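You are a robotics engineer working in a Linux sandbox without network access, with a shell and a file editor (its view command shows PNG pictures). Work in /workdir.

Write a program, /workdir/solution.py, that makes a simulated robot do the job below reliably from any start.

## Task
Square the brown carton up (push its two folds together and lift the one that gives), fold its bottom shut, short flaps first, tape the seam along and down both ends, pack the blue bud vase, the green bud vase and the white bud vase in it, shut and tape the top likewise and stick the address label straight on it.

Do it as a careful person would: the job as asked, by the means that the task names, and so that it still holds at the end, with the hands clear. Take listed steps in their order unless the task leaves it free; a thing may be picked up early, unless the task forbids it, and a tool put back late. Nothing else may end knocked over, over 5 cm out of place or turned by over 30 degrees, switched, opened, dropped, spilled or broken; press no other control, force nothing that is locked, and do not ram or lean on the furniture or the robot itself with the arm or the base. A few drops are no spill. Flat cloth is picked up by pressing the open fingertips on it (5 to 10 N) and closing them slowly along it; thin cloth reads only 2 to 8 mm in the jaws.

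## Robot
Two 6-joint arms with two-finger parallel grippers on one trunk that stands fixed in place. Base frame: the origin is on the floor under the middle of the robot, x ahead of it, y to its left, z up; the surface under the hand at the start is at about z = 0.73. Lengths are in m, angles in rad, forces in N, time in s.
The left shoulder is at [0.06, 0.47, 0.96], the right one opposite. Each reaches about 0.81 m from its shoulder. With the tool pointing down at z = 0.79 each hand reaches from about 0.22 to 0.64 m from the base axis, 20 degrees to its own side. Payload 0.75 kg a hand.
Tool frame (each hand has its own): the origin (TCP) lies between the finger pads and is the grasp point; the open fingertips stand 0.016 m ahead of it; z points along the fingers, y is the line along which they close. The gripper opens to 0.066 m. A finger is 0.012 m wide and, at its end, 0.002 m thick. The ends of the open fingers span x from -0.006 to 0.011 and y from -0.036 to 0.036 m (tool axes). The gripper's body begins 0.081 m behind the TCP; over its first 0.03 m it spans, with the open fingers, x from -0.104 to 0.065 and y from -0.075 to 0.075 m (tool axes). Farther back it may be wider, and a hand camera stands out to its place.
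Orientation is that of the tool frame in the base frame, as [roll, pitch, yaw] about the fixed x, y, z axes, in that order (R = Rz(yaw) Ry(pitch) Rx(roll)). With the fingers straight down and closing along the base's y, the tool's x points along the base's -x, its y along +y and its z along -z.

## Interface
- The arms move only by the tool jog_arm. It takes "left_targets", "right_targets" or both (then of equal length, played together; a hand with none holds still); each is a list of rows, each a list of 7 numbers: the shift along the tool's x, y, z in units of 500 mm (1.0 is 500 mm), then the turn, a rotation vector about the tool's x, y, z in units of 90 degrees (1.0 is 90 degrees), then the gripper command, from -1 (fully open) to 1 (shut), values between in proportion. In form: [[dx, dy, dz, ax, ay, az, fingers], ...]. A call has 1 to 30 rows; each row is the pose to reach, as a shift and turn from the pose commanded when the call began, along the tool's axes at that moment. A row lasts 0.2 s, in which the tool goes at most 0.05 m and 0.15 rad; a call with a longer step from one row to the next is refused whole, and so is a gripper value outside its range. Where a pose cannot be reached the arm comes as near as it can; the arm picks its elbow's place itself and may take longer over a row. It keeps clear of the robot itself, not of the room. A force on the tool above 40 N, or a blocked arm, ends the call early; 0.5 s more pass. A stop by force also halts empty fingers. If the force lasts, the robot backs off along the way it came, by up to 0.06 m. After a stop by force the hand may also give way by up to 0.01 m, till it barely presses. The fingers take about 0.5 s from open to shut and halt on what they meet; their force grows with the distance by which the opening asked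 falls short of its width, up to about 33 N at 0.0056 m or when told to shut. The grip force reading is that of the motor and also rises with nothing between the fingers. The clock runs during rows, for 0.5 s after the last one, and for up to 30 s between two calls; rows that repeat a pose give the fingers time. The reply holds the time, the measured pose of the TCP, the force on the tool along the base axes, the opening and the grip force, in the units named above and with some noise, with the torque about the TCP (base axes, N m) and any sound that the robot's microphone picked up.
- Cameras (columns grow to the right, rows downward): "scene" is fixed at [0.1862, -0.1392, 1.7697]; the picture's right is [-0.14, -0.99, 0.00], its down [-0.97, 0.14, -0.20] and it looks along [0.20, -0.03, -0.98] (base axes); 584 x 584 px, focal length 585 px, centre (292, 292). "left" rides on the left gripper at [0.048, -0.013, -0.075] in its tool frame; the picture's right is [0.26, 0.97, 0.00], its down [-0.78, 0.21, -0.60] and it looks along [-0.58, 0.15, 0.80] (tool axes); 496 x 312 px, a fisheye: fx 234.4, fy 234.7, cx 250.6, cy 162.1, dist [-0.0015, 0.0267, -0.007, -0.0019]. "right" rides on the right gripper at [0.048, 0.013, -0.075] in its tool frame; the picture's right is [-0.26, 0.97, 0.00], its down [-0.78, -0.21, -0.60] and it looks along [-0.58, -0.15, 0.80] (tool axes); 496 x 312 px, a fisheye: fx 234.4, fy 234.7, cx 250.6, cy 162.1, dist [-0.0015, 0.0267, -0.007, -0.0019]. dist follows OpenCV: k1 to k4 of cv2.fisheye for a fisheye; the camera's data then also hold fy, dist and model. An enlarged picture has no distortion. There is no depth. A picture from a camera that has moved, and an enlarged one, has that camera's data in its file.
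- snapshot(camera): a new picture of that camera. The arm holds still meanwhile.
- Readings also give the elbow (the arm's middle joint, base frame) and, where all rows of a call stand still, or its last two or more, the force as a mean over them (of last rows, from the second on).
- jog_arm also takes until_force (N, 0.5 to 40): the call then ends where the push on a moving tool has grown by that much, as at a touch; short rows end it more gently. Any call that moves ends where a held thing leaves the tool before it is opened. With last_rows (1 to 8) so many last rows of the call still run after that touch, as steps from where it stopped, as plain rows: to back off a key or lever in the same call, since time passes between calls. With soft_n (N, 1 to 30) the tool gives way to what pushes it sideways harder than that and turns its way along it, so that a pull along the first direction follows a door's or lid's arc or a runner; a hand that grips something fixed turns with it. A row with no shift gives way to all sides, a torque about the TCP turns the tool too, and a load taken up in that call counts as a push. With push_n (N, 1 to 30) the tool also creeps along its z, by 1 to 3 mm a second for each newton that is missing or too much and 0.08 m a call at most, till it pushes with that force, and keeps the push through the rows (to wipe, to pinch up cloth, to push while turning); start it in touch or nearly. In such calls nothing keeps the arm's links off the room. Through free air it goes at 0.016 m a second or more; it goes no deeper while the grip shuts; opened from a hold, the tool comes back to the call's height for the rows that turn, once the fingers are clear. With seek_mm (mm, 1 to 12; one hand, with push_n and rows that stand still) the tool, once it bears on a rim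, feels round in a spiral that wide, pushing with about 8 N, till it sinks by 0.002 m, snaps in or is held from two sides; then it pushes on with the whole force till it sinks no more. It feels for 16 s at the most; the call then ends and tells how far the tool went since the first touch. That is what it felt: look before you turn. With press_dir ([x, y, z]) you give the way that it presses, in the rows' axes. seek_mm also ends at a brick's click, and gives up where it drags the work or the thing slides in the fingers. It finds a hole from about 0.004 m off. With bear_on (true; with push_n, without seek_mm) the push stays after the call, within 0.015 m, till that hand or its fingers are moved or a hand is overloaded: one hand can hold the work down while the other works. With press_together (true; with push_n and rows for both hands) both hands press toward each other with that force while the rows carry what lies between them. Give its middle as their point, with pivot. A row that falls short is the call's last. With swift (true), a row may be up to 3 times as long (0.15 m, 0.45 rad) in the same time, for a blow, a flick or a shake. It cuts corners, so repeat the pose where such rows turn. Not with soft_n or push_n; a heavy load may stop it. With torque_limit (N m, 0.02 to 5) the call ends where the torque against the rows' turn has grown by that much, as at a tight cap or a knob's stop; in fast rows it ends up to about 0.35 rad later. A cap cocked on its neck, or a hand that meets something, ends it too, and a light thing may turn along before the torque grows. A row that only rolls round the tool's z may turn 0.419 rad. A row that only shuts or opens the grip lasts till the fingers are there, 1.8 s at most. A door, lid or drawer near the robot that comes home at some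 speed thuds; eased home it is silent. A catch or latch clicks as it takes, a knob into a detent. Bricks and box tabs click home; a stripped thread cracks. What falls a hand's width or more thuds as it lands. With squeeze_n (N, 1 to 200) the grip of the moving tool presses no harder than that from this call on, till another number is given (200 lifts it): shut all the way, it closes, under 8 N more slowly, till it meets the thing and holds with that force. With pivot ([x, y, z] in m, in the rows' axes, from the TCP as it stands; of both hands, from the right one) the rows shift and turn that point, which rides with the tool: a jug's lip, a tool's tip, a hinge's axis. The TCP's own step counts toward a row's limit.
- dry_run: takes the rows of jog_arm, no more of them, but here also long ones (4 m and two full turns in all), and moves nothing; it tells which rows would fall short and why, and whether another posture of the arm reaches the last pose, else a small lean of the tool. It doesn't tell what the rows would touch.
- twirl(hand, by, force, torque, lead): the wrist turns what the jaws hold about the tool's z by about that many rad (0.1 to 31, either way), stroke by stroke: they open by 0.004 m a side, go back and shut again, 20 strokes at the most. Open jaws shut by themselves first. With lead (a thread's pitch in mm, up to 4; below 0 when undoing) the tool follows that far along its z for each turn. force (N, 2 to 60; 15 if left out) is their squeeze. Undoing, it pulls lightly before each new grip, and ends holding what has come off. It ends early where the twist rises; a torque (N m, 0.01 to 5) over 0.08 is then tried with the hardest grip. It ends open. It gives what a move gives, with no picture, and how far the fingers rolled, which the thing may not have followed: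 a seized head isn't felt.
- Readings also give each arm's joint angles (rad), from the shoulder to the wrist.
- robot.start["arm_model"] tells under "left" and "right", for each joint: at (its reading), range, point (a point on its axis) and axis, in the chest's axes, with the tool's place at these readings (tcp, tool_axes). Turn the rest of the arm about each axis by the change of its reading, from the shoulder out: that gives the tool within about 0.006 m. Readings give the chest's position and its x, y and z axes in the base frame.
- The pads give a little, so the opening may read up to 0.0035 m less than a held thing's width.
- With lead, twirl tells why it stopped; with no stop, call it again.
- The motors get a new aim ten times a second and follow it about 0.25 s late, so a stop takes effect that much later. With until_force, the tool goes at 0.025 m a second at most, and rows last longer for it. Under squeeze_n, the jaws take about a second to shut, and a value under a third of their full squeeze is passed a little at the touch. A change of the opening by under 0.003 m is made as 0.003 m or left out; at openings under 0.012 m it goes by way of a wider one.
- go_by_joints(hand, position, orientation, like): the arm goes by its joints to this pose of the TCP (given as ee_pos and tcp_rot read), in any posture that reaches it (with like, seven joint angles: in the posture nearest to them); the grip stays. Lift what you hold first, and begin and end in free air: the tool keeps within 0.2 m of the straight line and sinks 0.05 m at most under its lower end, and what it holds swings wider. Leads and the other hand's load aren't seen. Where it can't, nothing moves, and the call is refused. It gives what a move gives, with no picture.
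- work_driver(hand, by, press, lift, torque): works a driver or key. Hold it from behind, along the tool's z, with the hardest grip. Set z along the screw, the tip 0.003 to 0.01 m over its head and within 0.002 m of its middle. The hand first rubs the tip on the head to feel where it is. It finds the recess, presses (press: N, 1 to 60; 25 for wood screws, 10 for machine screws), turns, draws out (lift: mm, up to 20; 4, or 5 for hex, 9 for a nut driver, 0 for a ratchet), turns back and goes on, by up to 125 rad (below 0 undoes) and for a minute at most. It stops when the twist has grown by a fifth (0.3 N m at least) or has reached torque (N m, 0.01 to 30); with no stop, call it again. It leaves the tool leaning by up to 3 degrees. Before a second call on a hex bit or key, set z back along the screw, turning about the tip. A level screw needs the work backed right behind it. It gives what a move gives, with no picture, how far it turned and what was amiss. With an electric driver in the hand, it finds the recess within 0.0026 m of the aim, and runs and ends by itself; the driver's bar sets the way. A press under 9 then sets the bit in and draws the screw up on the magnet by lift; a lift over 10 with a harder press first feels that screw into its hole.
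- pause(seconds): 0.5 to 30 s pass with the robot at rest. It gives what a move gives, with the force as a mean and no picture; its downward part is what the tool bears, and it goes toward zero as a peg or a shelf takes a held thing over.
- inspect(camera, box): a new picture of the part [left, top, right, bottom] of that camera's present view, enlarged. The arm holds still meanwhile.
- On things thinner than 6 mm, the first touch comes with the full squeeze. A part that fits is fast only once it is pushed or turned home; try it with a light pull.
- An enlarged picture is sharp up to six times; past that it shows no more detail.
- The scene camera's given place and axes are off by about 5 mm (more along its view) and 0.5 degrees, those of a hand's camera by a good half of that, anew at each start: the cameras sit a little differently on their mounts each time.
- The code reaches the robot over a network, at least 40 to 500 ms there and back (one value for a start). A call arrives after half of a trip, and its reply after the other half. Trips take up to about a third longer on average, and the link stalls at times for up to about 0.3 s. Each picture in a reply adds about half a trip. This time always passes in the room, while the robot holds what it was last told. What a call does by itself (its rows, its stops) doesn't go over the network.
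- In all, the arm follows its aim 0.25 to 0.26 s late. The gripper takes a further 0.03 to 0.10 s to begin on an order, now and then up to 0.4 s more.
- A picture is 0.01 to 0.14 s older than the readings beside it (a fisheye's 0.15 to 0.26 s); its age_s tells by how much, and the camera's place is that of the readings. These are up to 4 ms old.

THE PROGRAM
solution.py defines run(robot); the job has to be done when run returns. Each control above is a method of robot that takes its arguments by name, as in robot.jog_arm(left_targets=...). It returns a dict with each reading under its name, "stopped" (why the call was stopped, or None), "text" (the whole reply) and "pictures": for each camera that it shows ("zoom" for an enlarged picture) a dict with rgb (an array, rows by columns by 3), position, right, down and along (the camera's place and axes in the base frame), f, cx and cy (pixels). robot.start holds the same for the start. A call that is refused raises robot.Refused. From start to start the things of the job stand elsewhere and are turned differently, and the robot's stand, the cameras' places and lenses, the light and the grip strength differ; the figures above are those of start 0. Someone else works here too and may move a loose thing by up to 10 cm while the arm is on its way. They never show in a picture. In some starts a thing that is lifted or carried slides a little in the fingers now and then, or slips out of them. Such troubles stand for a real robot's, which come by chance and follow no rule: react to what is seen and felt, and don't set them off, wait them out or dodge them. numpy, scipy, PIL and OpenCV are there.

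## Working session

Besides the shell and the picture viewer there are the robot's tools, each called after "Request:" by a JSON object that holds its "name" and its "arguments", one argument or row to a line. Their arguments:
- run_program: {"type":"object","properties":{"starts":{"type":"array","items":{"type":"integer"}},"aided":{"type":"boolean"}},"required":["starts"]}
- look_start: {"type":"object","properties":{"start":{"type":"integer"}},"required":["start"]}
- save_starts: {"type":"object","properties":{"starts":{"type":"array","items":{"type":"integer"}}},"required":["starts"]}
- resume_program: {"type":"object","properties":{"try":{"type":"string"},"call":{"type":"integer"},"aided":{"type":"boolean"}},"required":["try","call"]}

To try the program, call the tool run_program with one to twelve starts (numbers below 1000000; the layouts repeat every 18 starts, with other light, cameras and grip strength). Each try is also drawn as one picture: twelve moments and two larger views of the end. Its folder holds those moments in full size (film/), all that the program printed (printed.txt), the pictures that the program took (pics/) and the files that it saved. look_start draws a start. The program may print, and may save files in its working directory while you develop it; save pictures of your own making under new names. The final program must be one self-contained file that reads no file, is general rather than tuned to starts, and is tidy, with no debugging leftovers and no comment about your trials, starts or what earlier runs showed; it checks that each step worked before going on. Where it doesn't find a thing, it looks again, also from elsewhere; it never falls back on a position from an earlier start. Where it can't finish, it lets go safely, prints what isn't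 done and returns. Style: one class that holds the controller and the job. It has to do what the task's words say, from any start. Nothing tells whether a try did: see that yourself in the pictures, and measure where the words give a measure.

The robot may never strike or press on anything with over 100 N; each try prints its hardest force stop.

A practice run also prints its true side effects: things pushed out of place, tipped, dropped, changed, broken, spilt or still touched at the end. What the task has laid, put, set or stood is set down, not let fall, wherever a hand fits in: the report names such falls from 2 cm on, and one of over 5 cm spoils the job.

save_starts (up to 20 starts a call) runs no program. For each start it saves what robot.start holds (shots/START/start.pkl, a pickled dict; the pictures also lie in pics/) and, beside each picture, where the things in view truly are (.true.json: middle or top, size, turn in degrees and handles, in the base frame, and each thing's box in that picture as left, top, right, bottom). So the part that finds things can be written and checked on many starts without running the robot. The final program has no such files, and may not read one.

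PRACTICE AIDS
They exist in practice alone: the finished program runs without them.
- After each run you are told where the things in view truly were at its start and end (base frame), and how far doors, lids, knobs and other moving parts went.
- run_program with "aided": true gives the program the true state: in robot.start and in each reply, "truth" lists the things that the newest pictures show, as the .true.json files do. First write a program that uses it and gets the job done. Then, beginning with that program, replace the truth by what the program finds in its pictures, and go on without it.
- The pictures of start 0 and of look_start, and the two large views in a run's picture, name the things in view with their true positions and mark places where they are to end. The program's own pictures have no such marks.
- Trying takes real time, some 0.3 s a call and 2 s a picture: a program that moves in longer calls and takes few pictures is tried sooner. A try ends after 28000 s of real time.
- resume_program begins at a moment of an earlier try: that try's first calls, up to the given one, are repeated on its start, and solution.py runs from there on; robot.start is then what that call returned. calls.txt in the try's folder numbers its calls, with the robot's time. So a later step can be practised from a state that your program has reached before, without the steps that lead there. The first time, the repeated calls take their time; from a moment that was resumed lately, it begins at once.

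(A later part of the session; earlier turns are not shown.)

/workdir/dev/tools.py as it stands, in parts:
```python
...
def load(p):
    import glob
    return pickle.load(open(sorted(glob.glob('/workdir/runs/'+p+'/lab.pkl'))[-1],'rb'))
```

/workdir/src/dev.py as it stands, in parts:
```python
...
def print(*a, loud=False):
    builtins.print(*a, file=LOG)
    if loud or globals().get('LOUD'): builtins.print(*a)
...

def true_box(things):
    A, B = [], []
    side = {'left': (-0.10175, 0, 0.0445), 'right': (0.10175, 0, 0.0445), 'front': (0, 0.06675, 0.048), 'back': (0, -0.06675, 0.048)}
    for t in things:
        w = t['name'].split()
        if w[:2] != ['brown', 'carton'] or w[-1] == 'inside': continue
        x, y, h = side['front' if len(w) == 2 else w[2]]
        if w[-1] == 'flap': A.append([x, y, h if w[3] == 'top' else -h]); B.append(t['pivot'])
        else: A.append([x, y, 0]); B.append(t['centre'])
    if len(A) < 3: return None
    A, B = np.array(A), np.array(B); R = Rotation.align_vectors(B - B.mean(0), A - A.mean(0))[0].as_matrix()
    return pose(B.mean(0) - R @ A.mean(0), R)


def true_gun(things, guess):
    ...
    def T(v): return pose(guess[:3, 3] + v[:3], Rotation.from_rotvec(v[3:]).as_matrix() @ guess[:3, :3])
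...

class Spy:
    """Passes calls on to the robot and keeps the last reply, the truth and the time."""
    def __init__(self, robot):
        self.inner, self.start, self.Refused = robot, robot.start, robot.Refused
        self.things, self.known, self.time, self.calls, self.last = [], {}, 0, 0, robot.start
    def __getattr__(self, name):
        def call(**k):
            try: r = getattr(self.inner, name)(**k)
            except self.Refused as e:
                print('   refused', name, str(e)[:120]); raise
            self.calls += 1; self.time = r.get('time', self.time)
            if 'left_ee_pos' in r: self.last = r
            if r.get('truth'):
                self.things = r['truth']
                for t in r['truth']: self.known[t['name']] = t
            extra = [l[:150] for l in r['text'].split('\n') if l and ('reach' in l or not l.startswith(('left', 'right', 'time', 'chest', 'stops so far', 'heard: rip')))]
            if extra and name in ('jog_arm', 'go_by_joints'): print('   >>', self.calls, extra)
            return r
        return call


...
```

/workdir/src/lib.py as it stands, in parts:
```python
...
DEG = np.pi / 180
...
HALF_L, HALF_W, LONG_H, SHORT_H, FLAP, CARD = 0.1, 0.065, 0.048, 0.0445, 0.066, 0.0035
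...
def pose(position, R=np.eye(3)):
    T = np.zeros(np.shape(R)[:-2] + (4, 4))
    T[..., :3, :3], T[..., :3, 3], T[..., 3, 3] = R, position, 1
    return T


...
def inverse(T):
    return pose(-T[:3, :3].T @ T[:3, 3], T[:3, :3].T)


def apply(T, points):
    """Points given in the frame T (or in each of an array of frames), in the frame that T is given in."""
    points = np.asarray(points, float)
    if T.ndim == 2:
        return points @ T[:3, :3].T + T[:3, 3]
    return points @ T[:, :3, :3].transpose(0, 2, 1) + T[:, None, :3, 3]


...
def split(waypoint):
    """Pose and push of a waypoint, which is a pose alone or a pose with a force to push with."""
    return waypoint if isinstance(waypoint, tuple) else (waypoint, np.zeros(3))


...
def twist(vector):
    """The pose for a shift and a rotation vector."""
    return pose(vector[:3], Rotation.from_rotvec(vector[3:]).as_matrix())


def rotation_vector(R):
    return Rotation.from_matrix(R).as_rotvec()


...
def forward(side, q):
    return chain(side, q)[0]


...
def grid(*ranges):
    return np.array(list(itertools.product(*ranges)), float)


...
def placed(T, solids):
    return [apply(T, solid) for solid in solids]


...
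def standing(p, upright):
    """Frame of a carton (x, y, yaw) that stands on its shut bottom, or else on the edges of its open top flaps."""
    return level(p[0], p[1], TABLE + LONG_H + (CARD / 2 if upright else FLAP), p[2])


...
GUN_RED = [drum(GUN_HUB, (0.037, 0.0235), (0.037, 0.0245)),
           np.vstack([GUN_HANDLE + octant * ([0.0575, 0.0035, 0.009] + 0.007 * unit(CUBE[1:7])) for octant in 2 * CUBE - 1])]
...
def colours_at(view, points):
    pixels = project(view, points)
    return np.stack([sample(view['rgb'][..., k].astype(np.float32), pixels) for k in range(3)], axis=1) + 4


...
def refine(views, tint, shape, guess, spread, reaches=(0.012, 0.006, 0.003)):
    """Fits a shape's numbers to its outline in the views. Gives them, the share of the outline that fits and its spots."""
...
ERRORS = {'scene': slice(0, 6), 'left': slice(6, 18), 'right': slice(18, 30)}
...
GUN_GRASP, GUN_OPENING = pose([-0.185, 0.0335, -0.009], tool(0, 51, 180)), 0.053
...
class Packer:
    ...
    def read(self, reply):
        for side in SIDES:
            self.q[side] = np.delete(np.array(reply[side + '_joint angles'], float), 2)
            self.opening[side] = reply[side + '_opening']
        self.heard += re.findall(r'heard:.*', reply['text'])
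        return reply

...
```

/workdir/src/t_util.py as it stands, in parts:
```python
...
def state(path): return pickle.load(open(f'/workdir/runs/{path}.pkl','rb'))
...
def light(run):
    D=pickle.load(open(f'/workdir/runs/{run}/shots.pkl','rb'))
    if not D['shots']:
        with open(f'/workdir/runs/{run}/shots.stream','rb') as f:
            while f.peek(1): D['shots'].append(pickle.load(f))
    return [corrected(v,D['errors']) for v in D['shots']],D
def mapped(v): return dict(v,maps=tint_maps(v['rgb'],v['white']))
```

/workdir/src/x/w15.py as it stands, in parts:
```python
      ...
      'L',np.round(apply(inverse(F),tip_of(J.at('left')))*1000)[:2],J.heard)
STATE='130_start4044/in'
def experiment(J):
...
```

```bash
cd /workdir; ls -d runs/*4022; awk '/STEP 12/,/STEP 13/' runs/*_start4022/log.txt | sed -n '/handle/,$p' | cut -c1-170 | head -60
```

```text
runs/118_start4022
runs/119_start4022
runs/120_start4022
runs/121_start4022
runs/122_start4022
   handle 0.0218 32.9
   slip [ 2.832 -0.471  2.166] [-0.168 -1.339  0.283] 0.8913043478260869
   still [0.18  1.899] [-0.452  1.482  0.     0.     0.     0.   ] 0.8645833333333334
   slip [-0.338 -0.031  1.039] [ 0.136  0.941 -0.14 ] 0.8085106382978723
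   gun [ -0.14   0.   115.  ] [-0.138 -0.001 -0.   ] []
   gun [ -0.14   -0.042 120.   ] [-0.137 -0.    -0.04 ] []
   gun [ -0.14   -0.042 120.   ] [-0.136  0.    -0.04 ] ['heard: rip']
   slip [ 0.071 -0.203  0.86 ] [ 0.096  0.717 -0.207] 0.9148936170212766
   gun [ -0.14   -0.012 124.   ] [-0.138  0.003 -0.012] []
   >> 816 ['heard: snap, rip']
   gun [ -0.14   -0.012 124.   ] [-0.137  0.002 -0.009] ['heard: snap, rip']
   slip [-0.279  0.04   0.377] [ 0.102 -0.176 -0.296] 0.9148936170212766
   gun [-0.09   0.017 85.   ] [-0.094 -0.002  0.017] []
   gun [-0.09   0.013 85.     0.     6.   ] [-0.09  -0.003  0.013] ['heard: rip']
   gun [-0.09   0.013 85.     2.     3.   ] [-0.089 -0.002  0.013] []
   gun [-0.05   0.013 85.     0.     6.   ] [-0.051  0.001  0.013] ['heard: rip']
   gun [-0.05   0.014 85.     2.     3.   ] [-0.05   0.002  0.012] []
   gun [-0.01   0.014 85.     0.     6.   ] [-0.011  0.001  0.012] []
   gun [-0.01   0.012 85.     2.     3.   ] [-0.007  0.001  0.012] ['heard: rip']
   slip [ 0.466 -0.51  -0.743] [-0.226  0.416  0.727] 0.9361702127659575
  aside l [ 0.415 -0.113  0.832] e[ 1 -1  0] F[ 7 -5 14] r [ 0.433 -0.171  1.019] e[-3  3  0] F[ 4  3 -1]
   gun [ 0.022  0.012 82.     0.     6.   ] [0.023 0.    0.012] ['heard: rip']
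   gun [ 0.022  0.013 82.     2.     3.   ] [0.024 0.002 0.012] []
   gun [ 0.054  0.013 70.     0.     6.   ] [0.049 0.001 0.012] ['heard: rip']
   gun [ 0.054  0.013 70.     2.     3.   ] [0.052 0.001 0.012] []
   gun [ 0.083  0.013 59.     0.     6.   ] [0.079 0.002 0.011] []
   gun [ 0.083  0.012 59.     2.     3.   ] [0.081 0.001 0.011] []
   gun [ 0.083  0.012 59.    -1.202  8.   ] [ 0.077 -0.     0.012] ['heard: rip']
   gun [ 0.083  0.013 59.     2.     3.   ] [0.079 0.001 0.011] []
   slip [-0.168 -0.169  0.114] [-0.013 -0.213  0.082] 0.9361702127659575
   gun [ 0.136  0.017 40.   ] [ 0.132 -0.001  0.02 ] []
  in l [ 0.397 -0.134  0.832] e[-1 -3 -1] F[ 5 -5 18] r [0.226 0.006 0.986] e[2 1 3] F[ 1 -9 -2]
   gun [ 0.14  -0.012 23.   ] [ 0.136  0.    -0.008] []
   gun [ 0.14  -0.012 23.   ] [ 0.135  0.003 -0.006] ['heard: rip']
   slip [3.061 1.089 0.12 ] [-0.078 -1.379  3.915] 0.9285714285714286
   gun [ 0.14 -0.03 25.  ] [ 0.136  0.001 -0.026] []
   gun [ 0.14 -0.03 25.  ] [ 0.134  0.    -0.025] []
   slip [-0.263 -0.736 -1.865] [-0.276 -0.79   1.54 ] 0.9487179487179487
   gun [ 0.14  -0.027 25.   ] [ 0.135  0.002 -0.023] []
   gun [ 0.14  -0.027 25.   ] [ 0.135  0.001 -0.022] []
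   slip [-0.061 -0.302 -1.05 ] [-0.239 -0.106  1.547] 0.9393939393939394
   gun [ 0.14  -0.024 25.   ] [ 0.137  0.001 -0.023] []
   gun [ 0.14  -0.024 25.   ] [ 0.136  0.001 -0.019] []
   slip [ 0.336 -0.137 -0.395] [-0.154  0.514  0.785] 0.9142857142857143
   gun [ 0.14 -0.03 25.  ] [ 0.139  0.001 -0.026] []
   gun [ 0.14 -0.03 25.  ] [ 0.134  0.004 -0.029] []
   slip [-0.666  0.739 -0.558] [0.347 0.55  0.863] 0.9090909090909091
   gun [ 0.14  -0.027 25.   ] [ 0.137  0.002 -0.026] []
   gun [ 0.14  -0.027 25.   ] [ 0.136  0.002 -0.025] []
   slip [-0.34   0.234 -0.638] [ 0.078 -0.412  0.227] 0.9032258064516129
   gun [ 0.14  -0.024 25.   ] [ 0.141 -0.    -0.021] []
   gun [ 0.14  -0.024 25.   ] [ 0.138 -0.001 -0.019] []
   slip [ 0.174 -0.287 -1.048] [-0.238 -0.439  0.093] 0.9032258064516129
   gun [ 0.14  -0.042 28.   ] [ 0.137  0.    -0.038] []
   gun [ 0.14  -0.042 28.   ] [ 0.138 -0.001 -0.039] ['heard: rip']
   slip [-0.092  0.229  1.197] [0.113 0.489 0.09 ] 0.9375
   >> 877 ['heard: snap']
   gun [ 0.19   0.036 45.   ] [0.187 0.    0.039] ['heard: snap']
  ended l [ 0.395 -0.133  0.832] e[-3 -2 -1] F[ 0  1 18] r [0.197 0.032 1.015] e[ 2 -2  3] F[  0  -1 -12]
   slip [ 1.102 -1.378  3.757] [-0.264 -5.754 -5.756] 0.9047619047619048
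```

```bash
cd /workdir/src; cat > t51.py <<'EOF'
from t_util import *
L=pickle.load(open('legs.pkl','rb'))
SH={22:-0.009,23:-0.009,30:-0.012,31:-0.012,65:-0.014,66:-0.014,67:-0.014}
def band(l,F,d0,d1):
    out=[]
    for ys in (np.arange(-0.016,0.0161,0.002),np.arange(-0.05,-0.033,0.002),np.arange(0.034,0.051,0.002)):
        P=grid([l['e']*(HALF_L+CARD)],ys,LONG_H-np.arange(d0,d1+1e-6,0.002))
        out.append(np.log(np.nanmedian(colours_at(l['view'],apply(F,P)),axis=0)))
    m,a,b=out
    return m-a,m-b
for k,l in enumerate(L):
    F=l['F']@pose([SH.get(k,0),0,0])
    s='%2d %s%s%s '%(k,l['run'][-2:],'T' if l['up'] else 'B',l['view']['camera'][0])
    for d in ((0.006,0.014),(0.024,0.032))+(() if l['up'] else ((0.066,0.076),)):
        a,b=band(l,F,*d)
        s+=' | rg %3d %3d rb %3d %3d v %3d %3d'%tuple(100*np.array([a[0]-a[1],b[0]-b[1],a[0]-a[2],b[0]-b[2],a.mean(),b.mean()]))
    if l['view']['camera']=='right' or k in (0,2,4,22,30,36,41,63,65,66): print(s)
EOF
python3 t51.py
```

```text
 0 13Bl  | rg  23  22 rb  89  90 v -28 -21 | rg  22  22 rb  85  88 v -24 -19 | rg   0   0 rb   0   0 v  -1  10
 1 13Br  | rg   7   7 rb   5   3 v  13  20 | rg   7   7 rb   4   2 v  12  16 | rg   0   0 rb   1   1 v  -3   5
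 2 13Tl  | rg  22  23 rb  85  85 v -30 -17 | rg  21  21 rb  78  78 v -24 -11
 3 13Tr  | rg  13  14 rb  27  28 v  -5   3 | rg  12  12 rb  21  21 v   0   6
 4 15Bl  | rg  23  24 rb  88  90 v -30 -23 | rg  22  22 rb  83  83 v -24 -17 | rg   0  -1 rb   0  -1 v  -2   8
 5 15Br  | rg   8   9 rb  10  10 v   9  16 | rg   7   7 rb   6   4 v  11  17 | rg   0   0 rb   0   1 v  -3   7
 7 15Tr  | rg  12  13 rb  22  24 v   0  12 | rg  11  10 rb  17  16 v   4  13
 9 16Br  | rg   6   5 rb   4   2 v  15  22 | rg   6   5 rb   3   1 v  11  18 | rg   1   0 rb   1   0 v  -4   6
11 16Tr  | rg  13  13 rb  24  24 v  -3   8 | rg  10  10 rb  17  17 v   1  10
13 17Br  | rg  12  12 rb  23  22 v   5   7 | rg  10  10 rb  15  14 v   4   7 | rg   1   1 rb   2   2 v  -3   4
15 17Tr  | rg  10  11 rb  17  19 v   2  12 | rg  10   9 rb  12  12 v   6  14
17 18Br  | rg  12  14 rb  26  30 v   1   3 | rg  13  12 rb  23  21 v   0   0 | rg   0   0 rb   0   0 v   0   4
19 18Tr  | rg  11  12 rb  21  21 v   0   7 | rg  10  10 rb  16  16 v   7   9
21 20Br  | rg  10  10 rb  15  12 v   6  16 | rg  10   9 rb  11   9 v   5  12 | rg   1   0 rb   3   0 v  -6   7
22 20Tl  | rg  20  21 rb  70  70 v -22 -13 | rg  18  18 rb  57  57 v -13  -4
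23 20Tr  | rg  12  12 rb  22  22 v  -1  12 | rg  10  10 rb  18  17 v   2  11
25 21Br  | rg  12  12 rb  24  23 v   3  -1 | rg  11  11 rb  21  20 v   1   0 | rg   0   0 rb   0   1 v   0   0
27 21Tr  | rg  12  12 rb  22  24 v   1   0 | rg  10  11 rb  18  18 v   6   3
29 22Br  | rg  10  10 rb  16  15 v   8  11 | rg   7   7 rb   7   7 v   9  12 | rg   1   0 rb   2   0 v  -3   6
30 22Tl  | rg  21  21 rb  70  69 v -24  -8 | rg  19  19 rb  61  59 v -17  -1
31 22Tr  | rg  13  13 rb  27  27 v  -6   4 | rg   1   0 rb   1   0 v  -3   3
33 23Br  | rg  12   9 rb  17  14 v   5   8 | rg   9   8 rb  12   9 v   5   9 | rg   0   0 rb  -1  -2 v  -2   8
35 23Tr  | rg  11  11 rb  23  21 v  -1   8 | rg  10   8 rb  17  14 v   3  11
36 24Bl  | rg  22  21 rb  79  77 v -33 -17 | rg  21  21 rb  75  72 v -29  -9 | rg   0  -1 rb   0  -2 v  -4  11
38 24Br  | rg  12  10 rb  18  16 v   0   5 | rg  10   9 rb  11   9 v   5  10 | rg   0   0 rb   0   0 v  -2   5
40 24Tr  | rg  13  13 rb  26  27 v  -3   2 | rg  10  10 rb  19  17 v   3   6
41 26Bl  | rg  20  21 rb  70  72 v -27 -34 | rg  19  19 rb  60  61 v -25 -27 | rg   0   0 rb   0   2 v  -9  -6
42 26Br  | rg  12  12 rb  21  22 v   5   8 | rg  10  10 rb  14  14 v   4   6 | rg   1   1 rb   3   2 v  -1   3
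44 27Br  | rg   8   8 rb   9   7 v  10  13 | rg   7   7 rb   6   6 v  11  13 | rg   0   0 rb   0  -1 v  -1   5
46 27Tr  | rg  13  14 rb  28  28 v  -2   0 | rg  12  12 rb  22  22 v   3   2
48 28Br  | rg  12  12 rb  20  18 v   3   8 | rg   9   8 rb   9   7 v   8  10 | rg   0   0 rb   2   0 v  -3   5
50 28Tr  | rg  13  14 rb  26  29 v  -1   8 | rg  11  11 rb  19  19 v   2   9
52 29Br  | rg  11  10 rb  17  14 v   8  11 | rg   9   8 rb  10   9 v   6  10 | rg   0   0 rb   1   1 v  -2   5
54 29Tr  | rg  14  13 rb  30  30 v  -5   2 | rg  13  12 rb  24  24 v   0   4
56 42Br  | rg  12  11 rb  19  17 v   2   6 | rg  10   9 rb  10   9 v   7  12 | rg   0   0 rb   1   0 v  -3   5
58 42Tr  | rg  14  14 rb  27  27 v  -5   1 | rg  11  11 rb  21  20 v   0   4
60 43Br  | rg  14  12 rb  27  26 v  -2   4 | rg  12  13 rb  23  23 v  -1   2 | rg   1   1 rb   4   0 v  -4   6
62 43Tr  | rg  12  12 rb  27  27 v   0   5 | rg  11  11 rb  19  18 v   2   8
63 44Bl  | rg  20  21 rb  69  71 v -25 -30 | rg  19  19 rb  61  63 v -22 -25 | rg   0   0 rb   0   2 v  -4  -5
64 44Br  | rg  12  12 rb  22  23 v   3  11 | rg  11  10 rb  16  17 v   1   3 | rg   2   2 rb   4   4 v  -2   2
65 44Tl  | rg  21  20 rb  66  65 v -27 -15 | rg   0   1 rb   0   1 v -10   6
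66 44Tl  | rg  21  19 rb  57  48 v -54 -14 | rg   9  10 rb  19  20 v -15  -5
67 44Tr  | rg   9   9 rb  12  13 v   9  11 | rg   9   9 rb  13  14 v   5   8
69 45Br  | rg   8   9 rb   9  10 v  13  15 | rg   7   7 rb   5   5 v  12  12 | rg   0   0 rb   0   0 v  -1   4
71 45Tr  | rg  13  14 rb  31  33 v  -3   1 | rg  12  13 rb  24  25 v   0   1
73 46Br  | rg  13  14 rb  24  26 v   1   6 | rg  11  10 rb  19  17 v   0   4 | rg   0   0 rb   2   1 v  -3   3
75 46Tr  | rg  13  13 rb  26  26 v  -3   5 | rg  11  11 rb  20  20 v   0   8
77 47Br  | rg   9   8 rb  11   9 v  10  15 | rg   7   6 rb   6   5 v  11  13 | rg   0   0 rb   0   0 v  -2   6
79 47Tr  | rg  13  13 rb  26  27 v  -5   3 | rg  12  11 rb  22  21 v   0   4
```

```bash
cd /workdir/src; cat t_util.py; sed -n '/^def refine/,/^def seek/p' 3_vision.py; grep -n "GUN_" 2_models.py 5_moves.py | head -20; for d in ../runs/1[0-3]*_start*; do [ -f $d/shots.stream ] && grep -l "roller" $d/log.txt >/dev/null 2>&1 && echo $d $(grep -c roller $d/log.txt); done
```

```text
import sys,pickle,time,glob,json
sys.path.insert(0,'/workdir/dev')
from lay import things
sys.path.insert(0,'/workdir/src')
from lib import *
np.set_printoptions(precision=3,suppress=True,linewidth=200)
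def prep(p,white=None):
    p=dict(p); 
    for k in('position','right','down','along'): p[k]=np.array(p[k])
    p['maps']=tint_maps(p['rgb'],table_colour(p) if white is None else white); return p
def draw(view,solids_list,crop=None):
    im=np.ascontiguousarray(view['rgb'][:,:,::-1])
    for solids in solids_list:
        for u in outline(view,solids,0.008)[1]: cv2.circle(im,(int(u[0]),int(u[1])),1,(255,0,255),-1)
    return im
def tile(ims,cols,w,out='/workdir/view/a.png'):
    ims=[cv2.resize(i,(w,int(w*i.shape[0]/i.shape[1])),interpolation=cv2.INTER_AREA) for i in ims]; rows=[]
    for k in range(0,len(ims),cols):
        r=ims[k:k+cols]; h=max(i.shape[0] for i in r); row=np.zeros((h,w*cols,3),np.uint8)
        for j,i in enumerate(r): row[:i.shape[0],j*w:(j+1)*w]=i
        rows.append(row)
    cv2.imwrite(out,np.vstack(rows))
STARTS=list(range(18))+list(range(1001,1021))
def shots(run):
    D=pickle.load(open(f'/workdir/runs/{run}/shots.pkl','rb')); out=[]
    for v in D['shots']:
        v=dict(v); v['maps']=tint_maps(v['rgb'],v['white']); v['raw']=v; out.append(corrected(v,D['errors']))
    return out,D
def state(path): return pickle.load(open(f'/workdir/runs/{path}.pkl','rb'))
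def obst(d,without=()): return [b for n,bs in d['blocks'].items() if n not in without for b in bs]
def light(run):
    D=pickle.load(open(f'/workdir/runs/{run}/shots.pkl','rb'))
    if not D['shots']:
        with open(f'/workdir/runs/{run}/shots.stream','rb') as f:
            while f.peek(1): D['shots'].append(pickle.load(f))
    return [corrected(v,D['errors']) for v in D['shots']],D
def mapped(v): return dict(v,maps=tint_maps(v['rgb'],v['white']))
def refine(views, tint, shape, guess, spread, reaches=(0.012, 0.006, 0.003)):
    """Fits a shape's numbers to its outline in the views. Gives them, the share of the outline that fits and its spots."""
    guess, spread = np.asarray(guess, float), np.asarray(spread, float)
    p = guess
    for reach in reaches:
        edges = [find_edges(view, tint, shape(p), reach) for view in views]

        def errors(numbers):
            corners = np.vstack(shape(numbers))
            return np.concatenate([edge_errors(view, corners, found) for view, found in zip(views, edges)])

        def misfit(numbers):
            return np.concatenate([250 * reach * softened(errors(numbers) / (250 * reach)), 3 * (numbers - guess) / spread])

        p = least_squares(misfit, p, x_scale=spread, max_nfev=12).x
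    hits = int(np.sum(np.abs(errors(p)) < 2))
    return p, hits / max(1, sum(found['seen'] for found in edges)), hits


def seek(views, tint, shape, guess, reach, turns, cell=0.004):
2_models.py:8:GUN_Z = TABLE + 0.029
2_models.py:9:GUN_HUB, GUN_HANDLE = np.array([-0.106, 0.06, 0.0]), np.array([-0.227, 0.033, 0.0])
2_models.py:85:GUN_RED = [drum(GUN_HUB, (0.037, 0.0235), (0.037, 0.0245)),
2_models.py:86:           np.vstack([GUN_HANDLE + octant * ([0.0575, 0.0035, 0.009] + 0.007 * unit(CUBE[1:7])) for octant in 2 * CUBE - 1])]
2_models.py:90:    return placed(level(p[0], p[1], GUN_Z, p[2]), GUN_RED)
2_models.py:117:    frame = level(p[0], p[1], GUN_Z, p[2])
2_models.py:118:    return [(frame @ pose(GUN_HUB), (0.056, 0.03)), (frame @ pose([-0.22, 0.03, 0]), (0.075, 0.018, 0.03)),
5_moves.py:270:GUN_GRASP, GUN_OPENING = pose([-0.185, 0.0335, -0.009], tool(0, 51, 180)), 0.053
5_moves.py:271:GUN_POINTS = np.vstack([drum(GUN_HUB, (0.055, -0.028), (0.055, 0.028))[::2], grid((0.012, -0.03), (-0.012, 0.03), (-0.028, 0.028)),
../runs/119_start4022 15
../runs/130_start4044 7
../runs/131_start4044 3
```

```bash
cd /workdir/src; grep -h "roller\|slip \[" ../runs/130_start4044/log.txt ../runs/131_start4044/log.txt | cut -c1-200; cat > t52.py <<'EOF'
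from t_util import *
import importlib.util,re
src=open('dev.py').read(); exec(src[src.index('def true_box'):src.index('class Spy')])
s=state('130_start4044/in'); F=standing(s['box'],True); g0=s['load']['right'][4]
print('grasp',g0[:3,3]*1000,'nominal',GUN_GRASP[:3,3]*1000, rotation_vector((inverse(GUN_GRASP)@g0)[:3,:3])/DEG)
for run in('130_start4044','131_start4044'):
    V,D=light(run); off=D['errors'][ERRORS['right']][:6]
    seq=[(v,V[k+1]) for k,v in enumerate(V[:-1]) if v['camera']=='right' and V[k+1]['camera']=='scene' and v['call']>s['calls']]
    for name,spread,anchor in(('now',[0.01,0.002,0.01,0.04,0.2,0.12],0),('tight',[0.002,0.001,0.002,0.04,0.2,0.12],0),('anch',[0.004,0.002,0.003,0.04,0.2,0.12],1),('anch2',[0.004,0.002,0.0015,0.04,0.2,0.12],1),('nominal',[0.004,0.002,0.002,0.04,0.2,0.12],2)):
        g=g0.copy(); out=[]
        for v,z in seq:
            hand=forward('right',v['q']+off); gg=g.copy()
            if anchor: gg[:3,3]=(g0 if anchor==1 else GUN_GRASP)[:3,3]
            w=inverse(gg)
            slip,share,_=refine([mapped(v)],'red',lambda p:placed(hand@twist(p)@w,GUN_RED),np.zeros(6),spread,(0.02,0.012,0.006,0.003))
            g=gg@inverse(twist(slip)); G0=hand@inverse(g); G=true_gun(z['truth'],G0)
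            out.append('%s t%s s%.2f'%(np.round((F[:3,:3].T@(G[:3,3]-G0[:3,3]))*1000).astype(int),np.round(g[:3,3]*1000).astype(int),share))
        print(run,name,*out[:4])
EOF
python3 t52.py
```

```text
   slip [ 6.007 -0.799  0.121] [-0.338 -4.147 -0.06 ] 0.9761904761904762
   slip [ 0.401 -0.075  1.279] [-0.075  0.926  0.161] 0.9285714285714286
   slip [0.016 0.107 0.077] [ 0.212  0.664 -1.202] 0.9047619047619048
   slip [ 0.163 -0.026 -0.198] [ 0.111  0.315 -0.87 ] 0.8837209302325582
   slip [-0.019  0.159  0.292] [-0.219 -0.687  1.818] 1.0
   slip [ 0.01  -0.193 -0.085] [-0.008 -0.339 -0.117] 0.9761904761904762
  in box [3.1 1.7 0.2] [-0.1 -0.1 -0. ] roller [135.9  -1.5  17.9] slip [0.5 0.3 0.3] op 0.0218 24 L [ 30. -23.] []
  clear box [3.1 1.7 0.2] [-0.1 -0.1 -0. ] roller [136.6   1.5  -9.1] slip [-0.3  0.3  0.5] op 0.0218 24 L [ 30. -23.] []
  pressed -0.012 box [2.4 1.7 0.2] [-0.  -0.1  0.1] roller [117.2   5.  -18.4] slip [ 1.5 -1.5 -3.1] op 0.0225 24 L [ 31. -22.] ['heard: rip']
   slip [ 0.957 -0.482 -1.704] [-0.383 -0.225  3.853] 0.9743589743589743
  clear box [2.4 1.7 0.2] [-0.  -0.1  0.1] roller [137.3   7.1 -28.7] slip [-0.5 -2.1 -0. ] op 0.0225 24 L [ 31. -22.] []
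  pressed -0.03 box [2.  1.5 0.2] [-0.1 -0.1  0. ] roller [116.9  14.2 -37.2] slip [ 3.4 -5.  -3.2] op 0.0233 24 L [ 31. -22.] ['heard: rip']
   slip [ 0.402  0.239 -1.447] [-0.126  1.426  4.452] 0.9666666666666667
  clear box [2.  1.5 0.2] [-0.1 -0.1  0. ] roller [138.9  10.3 -38.9] slip [ 0.1 -3.6 -0.1] op 0.0233 24 L [ 31. -22.] []
  pressed -0.042 box [0.9 1.6 0.2] [-0.  -0.1  0.3] roller [117.5  11.2 -46.9] slip [ 2.3 -4.9 -2.3] op 0.0241 24 L [ 31. -21.] ['heard: rip']
   slip [-0.336 -0.076 -0.803] [-0.308 -0.155  2.887] 0.92
   slip [ 0.806 -1.043 -1.764] [-0.502 -0.638  3.118] 0.925
  after box [3.1 1.7 0.2] [-0.1 -0.1 -0. ] roller [143.    3.1 -17.6] slip [-0.6 -1.4  0.3] op 0.0223 24 L [ 31. -22.] ['heard: rip']
   slip [ 0.01   0.525 -1.279] [0.111 1.996 4.12 ] 0.96875
  after box [2.4 1.7 0.2] [-0.  -0.1  0.1] roller [145.5  15.7 -36.9] slip [ 0.3 -3.2  0.1] op 0.0231 25 L [ 31. -22.] ['heard: rip']
   slip [-0.298 -0.353 -0.536] [-0.429  0.04   3.257] 0.9259259259259259
  after box [2.4 1.7 0.2] [-0.  -0.1  0.1] roller [143.   10.8 -46.2] slip [ 1.3 -4.1  0.4] op 0.0239 24 L [ 31. -22.] ['heard: rip']
grasp [-190.805   32.674  -12.394] nominal [-185.    33.5   -9. ] [0.323 3.267 0.266]
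130_start4044 now [ -4   9 -12] t[-190   32  -14] s0.97 [-5  6 -5] t[-190   32  -16] s0.97
130_start4044 tight [ -4   5 -11] t[-191   32  -13] s0.92 [-4  2 -4] t[-191   32  -13] s0.94
130_start4044 anch [ -4   7 -12] t[-191   32  -13] s0.92 [-3  2 -4] t[-191   32  -14] s0.93
130_start4044 anch2 [ -3   7 -12] t[-191   32  -13] s0.90 [-3  2 -4] t[-192   32  -13] s0.94
130_start4044 nominal [ -6   7 -11] t[-190   32  -13] s0.90 [-7 21 -5] t[-187   33  -11] s0.61
131_start4044 now [ 3  5 -2] t[-190   32  -14] s0.93 [ 3 10 -3] t[-189   32  -15] s0.97 [ 3 12 -2] t[-189   32  -15] s0.93
131_start4044 tight [ 4  2 -2] t[-191   32  -13] s0.93 [ 4  5 -2] t[-191   32  -13] s0.94 [ 5  6 -2] t[-191   32  -13] s0.96
131_start4044 anch [ 4  3 -2] t[-191   32  -13] s0.93 [ 4  5 -2] t[-191   32  -13] s0.94 [ 4  7 -2] t[-191   32  -13] s0.96
131_start4044 anch2 [ 4  3 -2] t[-191   32  -13] s0.95 [ 4  4 -2] t[-191   32  -13] s0.91 [ 5  6 -2] t[-191   32  -13] s0.96
131_start4044 nominal [ 1  3 -1] t[-189   32  -13] s0.90 [ 2  6 -2] t[-190   32  -13] s0.91 [ 1 20 -1] t[-188   32  -12] s0.79
```

```bash
cd /workdir; grep -h "  laid" runs/{104,118,123,129}_start*/log.txt | sed 's/.* r \[/[/' | awk '{printf "%s | ", $0; if (NR%3==0) print ""}' | cut -c1-200; echo; grep -H "passed its limit" runs/{101,104,118,123,129}_start*/log.txt | cut -c1-150; grep -h "hardest" runs/{101,104,118,123,129}_start*/*.txt | head
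```

```text
[ 0.387 -0.534  0.738] e[1 5 0] F[-3  4  8] | [ 0.391 -0.711  0.743] e[ 4 -4  6] F[-7  5 15] | [ 0.396 -0.71   0.744] e[ 2 -3  7] F[-11  10  19] | 
[ 0.404 -0.706  0.741] e[ 1 -1  4] F[-6  6 16] | [ 0.396 -0.709  0.745] e[ 2 -4  7] F[-9  9 17] | [ 0.336 -0.669  0.739] e[ 5 -2  4] F[-4  4 12] | 
[ 0.337 -0.672  0.74 ] e[ 4 -2  3] F[-8  4 13] | [ 0.4   -0.6    0.741] e[ 3 -3  3] F[-5  4  5] | [ 0.396 -0.602  0.74 ] e[ 3 -2  3] F[-4  3 10] | 
[ 0.394 -0.516  0.74 ] e[ 4 -1  4] F[-8 -1 14] | [ 0.401 -0.521  0.74 ] e[ 4 -2  3] F[-4 -1  7] | [ 0.38  -0.559  0.742] e[ 6 -2  4] F[-6  2 12] | 
[ 0.376 -0.562  0.741] e[ 4 -1  3] F[-7  3  9] | [ 0.41  -0.503  0.739] e[ 3 -3  3] F[-8  3 12] | [ 0.454 -0.572  0.743] e[2 0 1] F[-5  2  6] | 
[ 0.456 -0.574  0.746] e[4 0 3] F[-5  2  6] | [ 0.41  -0.61   0.741] e[ 3 -1  2] F[-7  4  4] | [ 0.483 -0.534  0.741] e[ 2 -4  1] F[-6  0  8] | 
[ 0.483 -0.538  0.741] e[ 3 -3  2] F[-9  2  6] | [ 0.481 -0.54   0.744] e[2 0 1] F[-5  0  2] | [ 0.479 -0.543  0.745] e[3 0 3] F[-5  2  6] | 
[ 0.441 -0.584  0.741] e[ 6 -2  4] F[-6  4  5] | [ 0.446 -0.587  0.74 ] e[ 2 -1  2] F[-4  2  5] | [ 0.449 -0.646  0.742] e[2 0 2] F[-5  4  5] | 
[ 0.45  -0.647  0.741] e[1 0 1] F[-6  5  6] | [ 0.42  -0.427  0.741] e[ 1 -3  2] F[-6 -1  9] | [ 0.399 -0.527  0.741] e[ 4 -3  4] F[-8 -2  3] | 
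[ 0.394 -0.529  0.74 ] e[ 2 -3  2] F[-7  1  4] | [ 0.398 -0.663  0.739] e[2 1 1] F[-4  4  7] | [ 0.398 -0.666  0.74 ] e[0 0 1] F[-5  7  7] | 
[ 0.39  -0.527  0.74 ] e[ 2 -1  2] F[-4  2  9] | [ 0.393 -0.53   0.745] e[ 9 -1  6] F[-10   4  14] | [ 0.417 -0.4    0.74 ] e[ 4 -1  2] F[-8 -5  5] | 
[ 0.422 -0.404  0.741] e[ 5 -3  3] F[-8 -3  5] | [ 0.39  -0.537  0.74 ] e[4 1 4] F[-6  4 16] | [ 0.388 -0.534  0.747] e[ 6 -2  6] F[-10   0  16] | 
[ 0.341 -0.67   0.74 ] e[ 3 -2  6] F[-9  7 21] | [ 0.406 -0.602  0.74 ] e[ 4 -2  2] F[-6  3  8] | [ 0.404 -0.604  0.738] e[ 4 -3  3] F[-9  4 12] | 
[ 0.404 -0.517  0.741] e[ 4 -2  3] F[-4  0  6] | [ 0.407 -0.512  0.741] e[ 3 -1  3] F[-8 -1  7] | [ 0.38  -0.559  0.739] e[ 2 -1  3] F[-6  3  8] | 
[ 0.379 -0.575  0.74 ] e[ 3 -1  2] F[-6  3 12] | [ 0.388 -0.542  0.74 ] e[2 0 1] F[-4  3 11] | [ 0.387 -0.539  0.74 ] e[3 1 0] F[-4  2  8] | 
[ 0.391 -0.709  0.74 ] e[ 0 -2  2] F[-6  6 12] | [ 0.391 -0.727  0.74 ] e[ 1 -4  3] F[-8 10 11] | [ 0.341 -0.671  0.739] e[ 7 -4  7] F[-6  5 18] | 
[ 0.35  -0.675  0.738] e[ 5 -4  7] F[-8  8 22] | [ 0.401 -0.603  0.74 ] e[ 4 -4  3] F[-5  1 10] | [ 0.397 -0.603  0.74 ] e[ 3 -2  2] F[-3  1  3] | 
[ 0.398 -0.515  0.74 ] e[ 3 -3  5] F[-10   0  20] | [ 0.408 -0.515  0.741] e[ 5 -1  3] F[-5 -1  8] | [ 0.379 -0.56   0.739] e[ 3 -2  2] F[-5  0 13] | 
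[ 0.381 -0.573  0.74 ] e[ 2 -2  2] F[-6  2 15] | 

runs/104_start4006/log.txt:   >> 409 ['stopped in row 12 (right hand): the force on the tool passed its limit at 40 N (the readings are from after the
runs/104_start4006/log.txt:   >> 412 ['stopped in row 3 (right hand): the force on the tool passed its limit at 40 N (the readings are from after the 
runs/104_start4006/log.txt:<run_path>.Trouble: an arm was stopped: stopped in row 3 (right hand): the force on the tool passed its limit at 40 N (the 
runs/123_start4029/log.txt:   >> 149 ['stopped in row 4 (right hand): the force on the tool passed its limit at 40 N (the readings are from after the 
runs/123_start4029/log.txt:   >> 152 ['stopped in row 3 (right hand): the force on the tool passed its limit at 43 N (the readings are from after the 
runs/123_start4029/log.txt:Trouble with squaring the carton: an arm was stopped: stopped in row 3 (right hand): the force on the tool passed its limit
runs/123_start4029/log.txt:<run_path>.Trouble: an arm was stopped: stopped in row 3 (right hand): the force on the tool passed its limit at 43 N (the 
runs/123_start4029/log.txt:   >> 208 ['stopped in row 4 (right hand): the force on the tool passed its limit at 40 N (the readings are from after the 
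runs/123_start4029/log.txt:   >> 211 ['stopped in row 3 (right hand): the force on the tool passed its limit at 41 N (the readings are from after the 
runs/123_start4029/log.txt:Trouble with squaring the carton: an arm was stopped: stopped in row 3 (right hand): the force on the tool passed its limit
runs/123_start4029/log.txt:<run_path>.Trouble: an arm was stopped: stopped in row 3 (right hand): the force on the tool passed its limit at 41 N (the 
runs/129_start4044/log.txt:   >> 1037 ['stopped in row 1 (right hand): the force on the tool passed its limit at 49 N (the readings are from after the
```

```bash
cd /workdir; cat > src/t53.py <<'EOF'
import sys,re,glob
def nums(l): return [float(x) for x in re.findall(r'-?\d+\.?\d*(?:e-?\d+)?',l)]
for d in sorted(sum((glob.glob('/workdir/runs/%s_start*'%r) for r in sys.argv[1:]),[])):
    out=d[-4:]; k=0
    for l in open(d+'/log.txt',errors='ignore'):
        if l.startswith('   handle'): out+=' | g%.0f'%(nums(l)+[0])[1]; k=0
        if re.match(r'   gun \[ *-0.14 ',l):
            n=nums(l)
            if n[2]==115: continue
            k+=1
            if k%2==1: z0=n[5]
            else: out+=' %d/%d%s%s'%(round(-n[1]*1000),round(-z0*1000),'R'*l.count('rip') or '-','S'*l.count('snap'))
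    print(out)
EOF
python3 src/t53.py 118 123 129; cd src; cat > t54.py <<'EOF'
exec(open('t51.py').read().split('for k,l in enumerate')[0])
for k,l in enumerate(L):
    if l['up'] and l['view']['camera']=='left':
        F=l['F']@pose([SH.get(k,0),0,0])
        print(k,*['%3d'%(100*np.mean([c[0]-c[2] for c in band(l,F,d,d+0.004)])) for d in np.arange(0.016,0.08,0.006)])
EOF
python3 t54.py
```

```text
4012 | g25 42/42R 12/12R
4013 | g33 42/43R 12/12R | g33 42/42RRS 12/12R
4014 | g27 42/44R 12/14R
4015 | g33 42/42R 12/15R | g33 42/43RRS 12/13R
4016 | g32 42/42R 12/12R | g33 42/41R 12/16RS
4017 | g33 42/40R 12/10R | g33 42/41RRS 12/12R
4018 | g33 42/44R 12/14R | g33 42/43RRS 12/12R
4019 | g33 42/42- 40/37R 12/10R
4020 | g33 42/39R 12/11R | g33 42/40R 12/11RS
4021 | g33 42/42R 12/13R | g33 42/43RRS 12/13R
4022 | g33 42/43- 40/39R 12/10R | g33 42/40R 12/12RS
4023 | g26 42/42R 12/12R | g25 42/41RRS 12/12R
4024 | g32 39/40- 38/38R 12/12- 12/12R | g33 39/38R 12/11R
4025
4026 | g33 39/40- 38/39R 12/13R
4027 | g29 39/37R 12/10R | g29 39/38R 12/10R
4028 | g32 39/39R 12/11- 12/12R | g33 39/39R 12/11R
4029 | g33 39/39R 12/13R | g33 39/37R 12/11R
4042 | g31 39/40R 12/12- 12/12R | g31 39/39R 12/13R
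4043 | g33 39/41R 12/14R | g33 39/40R 12/12R
4044 | g24 39/38- 38/37R 12/12R | g24 39/40R 12/11R
4045 | g33 39/40R 12/10R | g33 39/38R 12/13R
4046 | g33 39/37R 12/12R | g33 39/38R 12/14R
4047 | g33 39/38R 12/11- 12/11- 15/17R | g33 39/37R 12/10R
2  81  80  78  79  72  74  66  40  36  36  34
6  81  82  80  80  79  78  77  52  40  40  37
10  73  69  69  64  61  59  56  43  38  36  34
14  77  77  76  73  73  73  71  50  43  40  36
18  66  63  63  61  61  62  61  51  49  46  44
22  63  61  57  54  50  48  43  40  39  38  37
26  67  61  60  56  54  51  50  44  35  31  31
30  64  62  59  57  54  54  51  47  46  44  43
34  61  57  51  49  44  44  41  37  35  33  33
39  51  49  47  46  45  44  44  43  43  41  39
45  69  67  61  60  59  55  53  50  45  44  44
49  64  61  55  52  48  46  42  36  35  35  33
53  56  55  52  49  50  49  48  48  46  44  43
57  50  49  48  46  44  42  43  43  41  40  38
61  50  47  44  41  43  42  43  49  48  47  46
65  61   6   0   0  20  48  51  49  46  44  43
66  44  42  10   0   3  17  32  32  28  27  25
70  62  58  54  51  49  48  45  40  37  35  34
74  65  61  55  53  47  49  45  39  38  35  35
78  58  57  55  54  51  52  52  49  48  45  44
```

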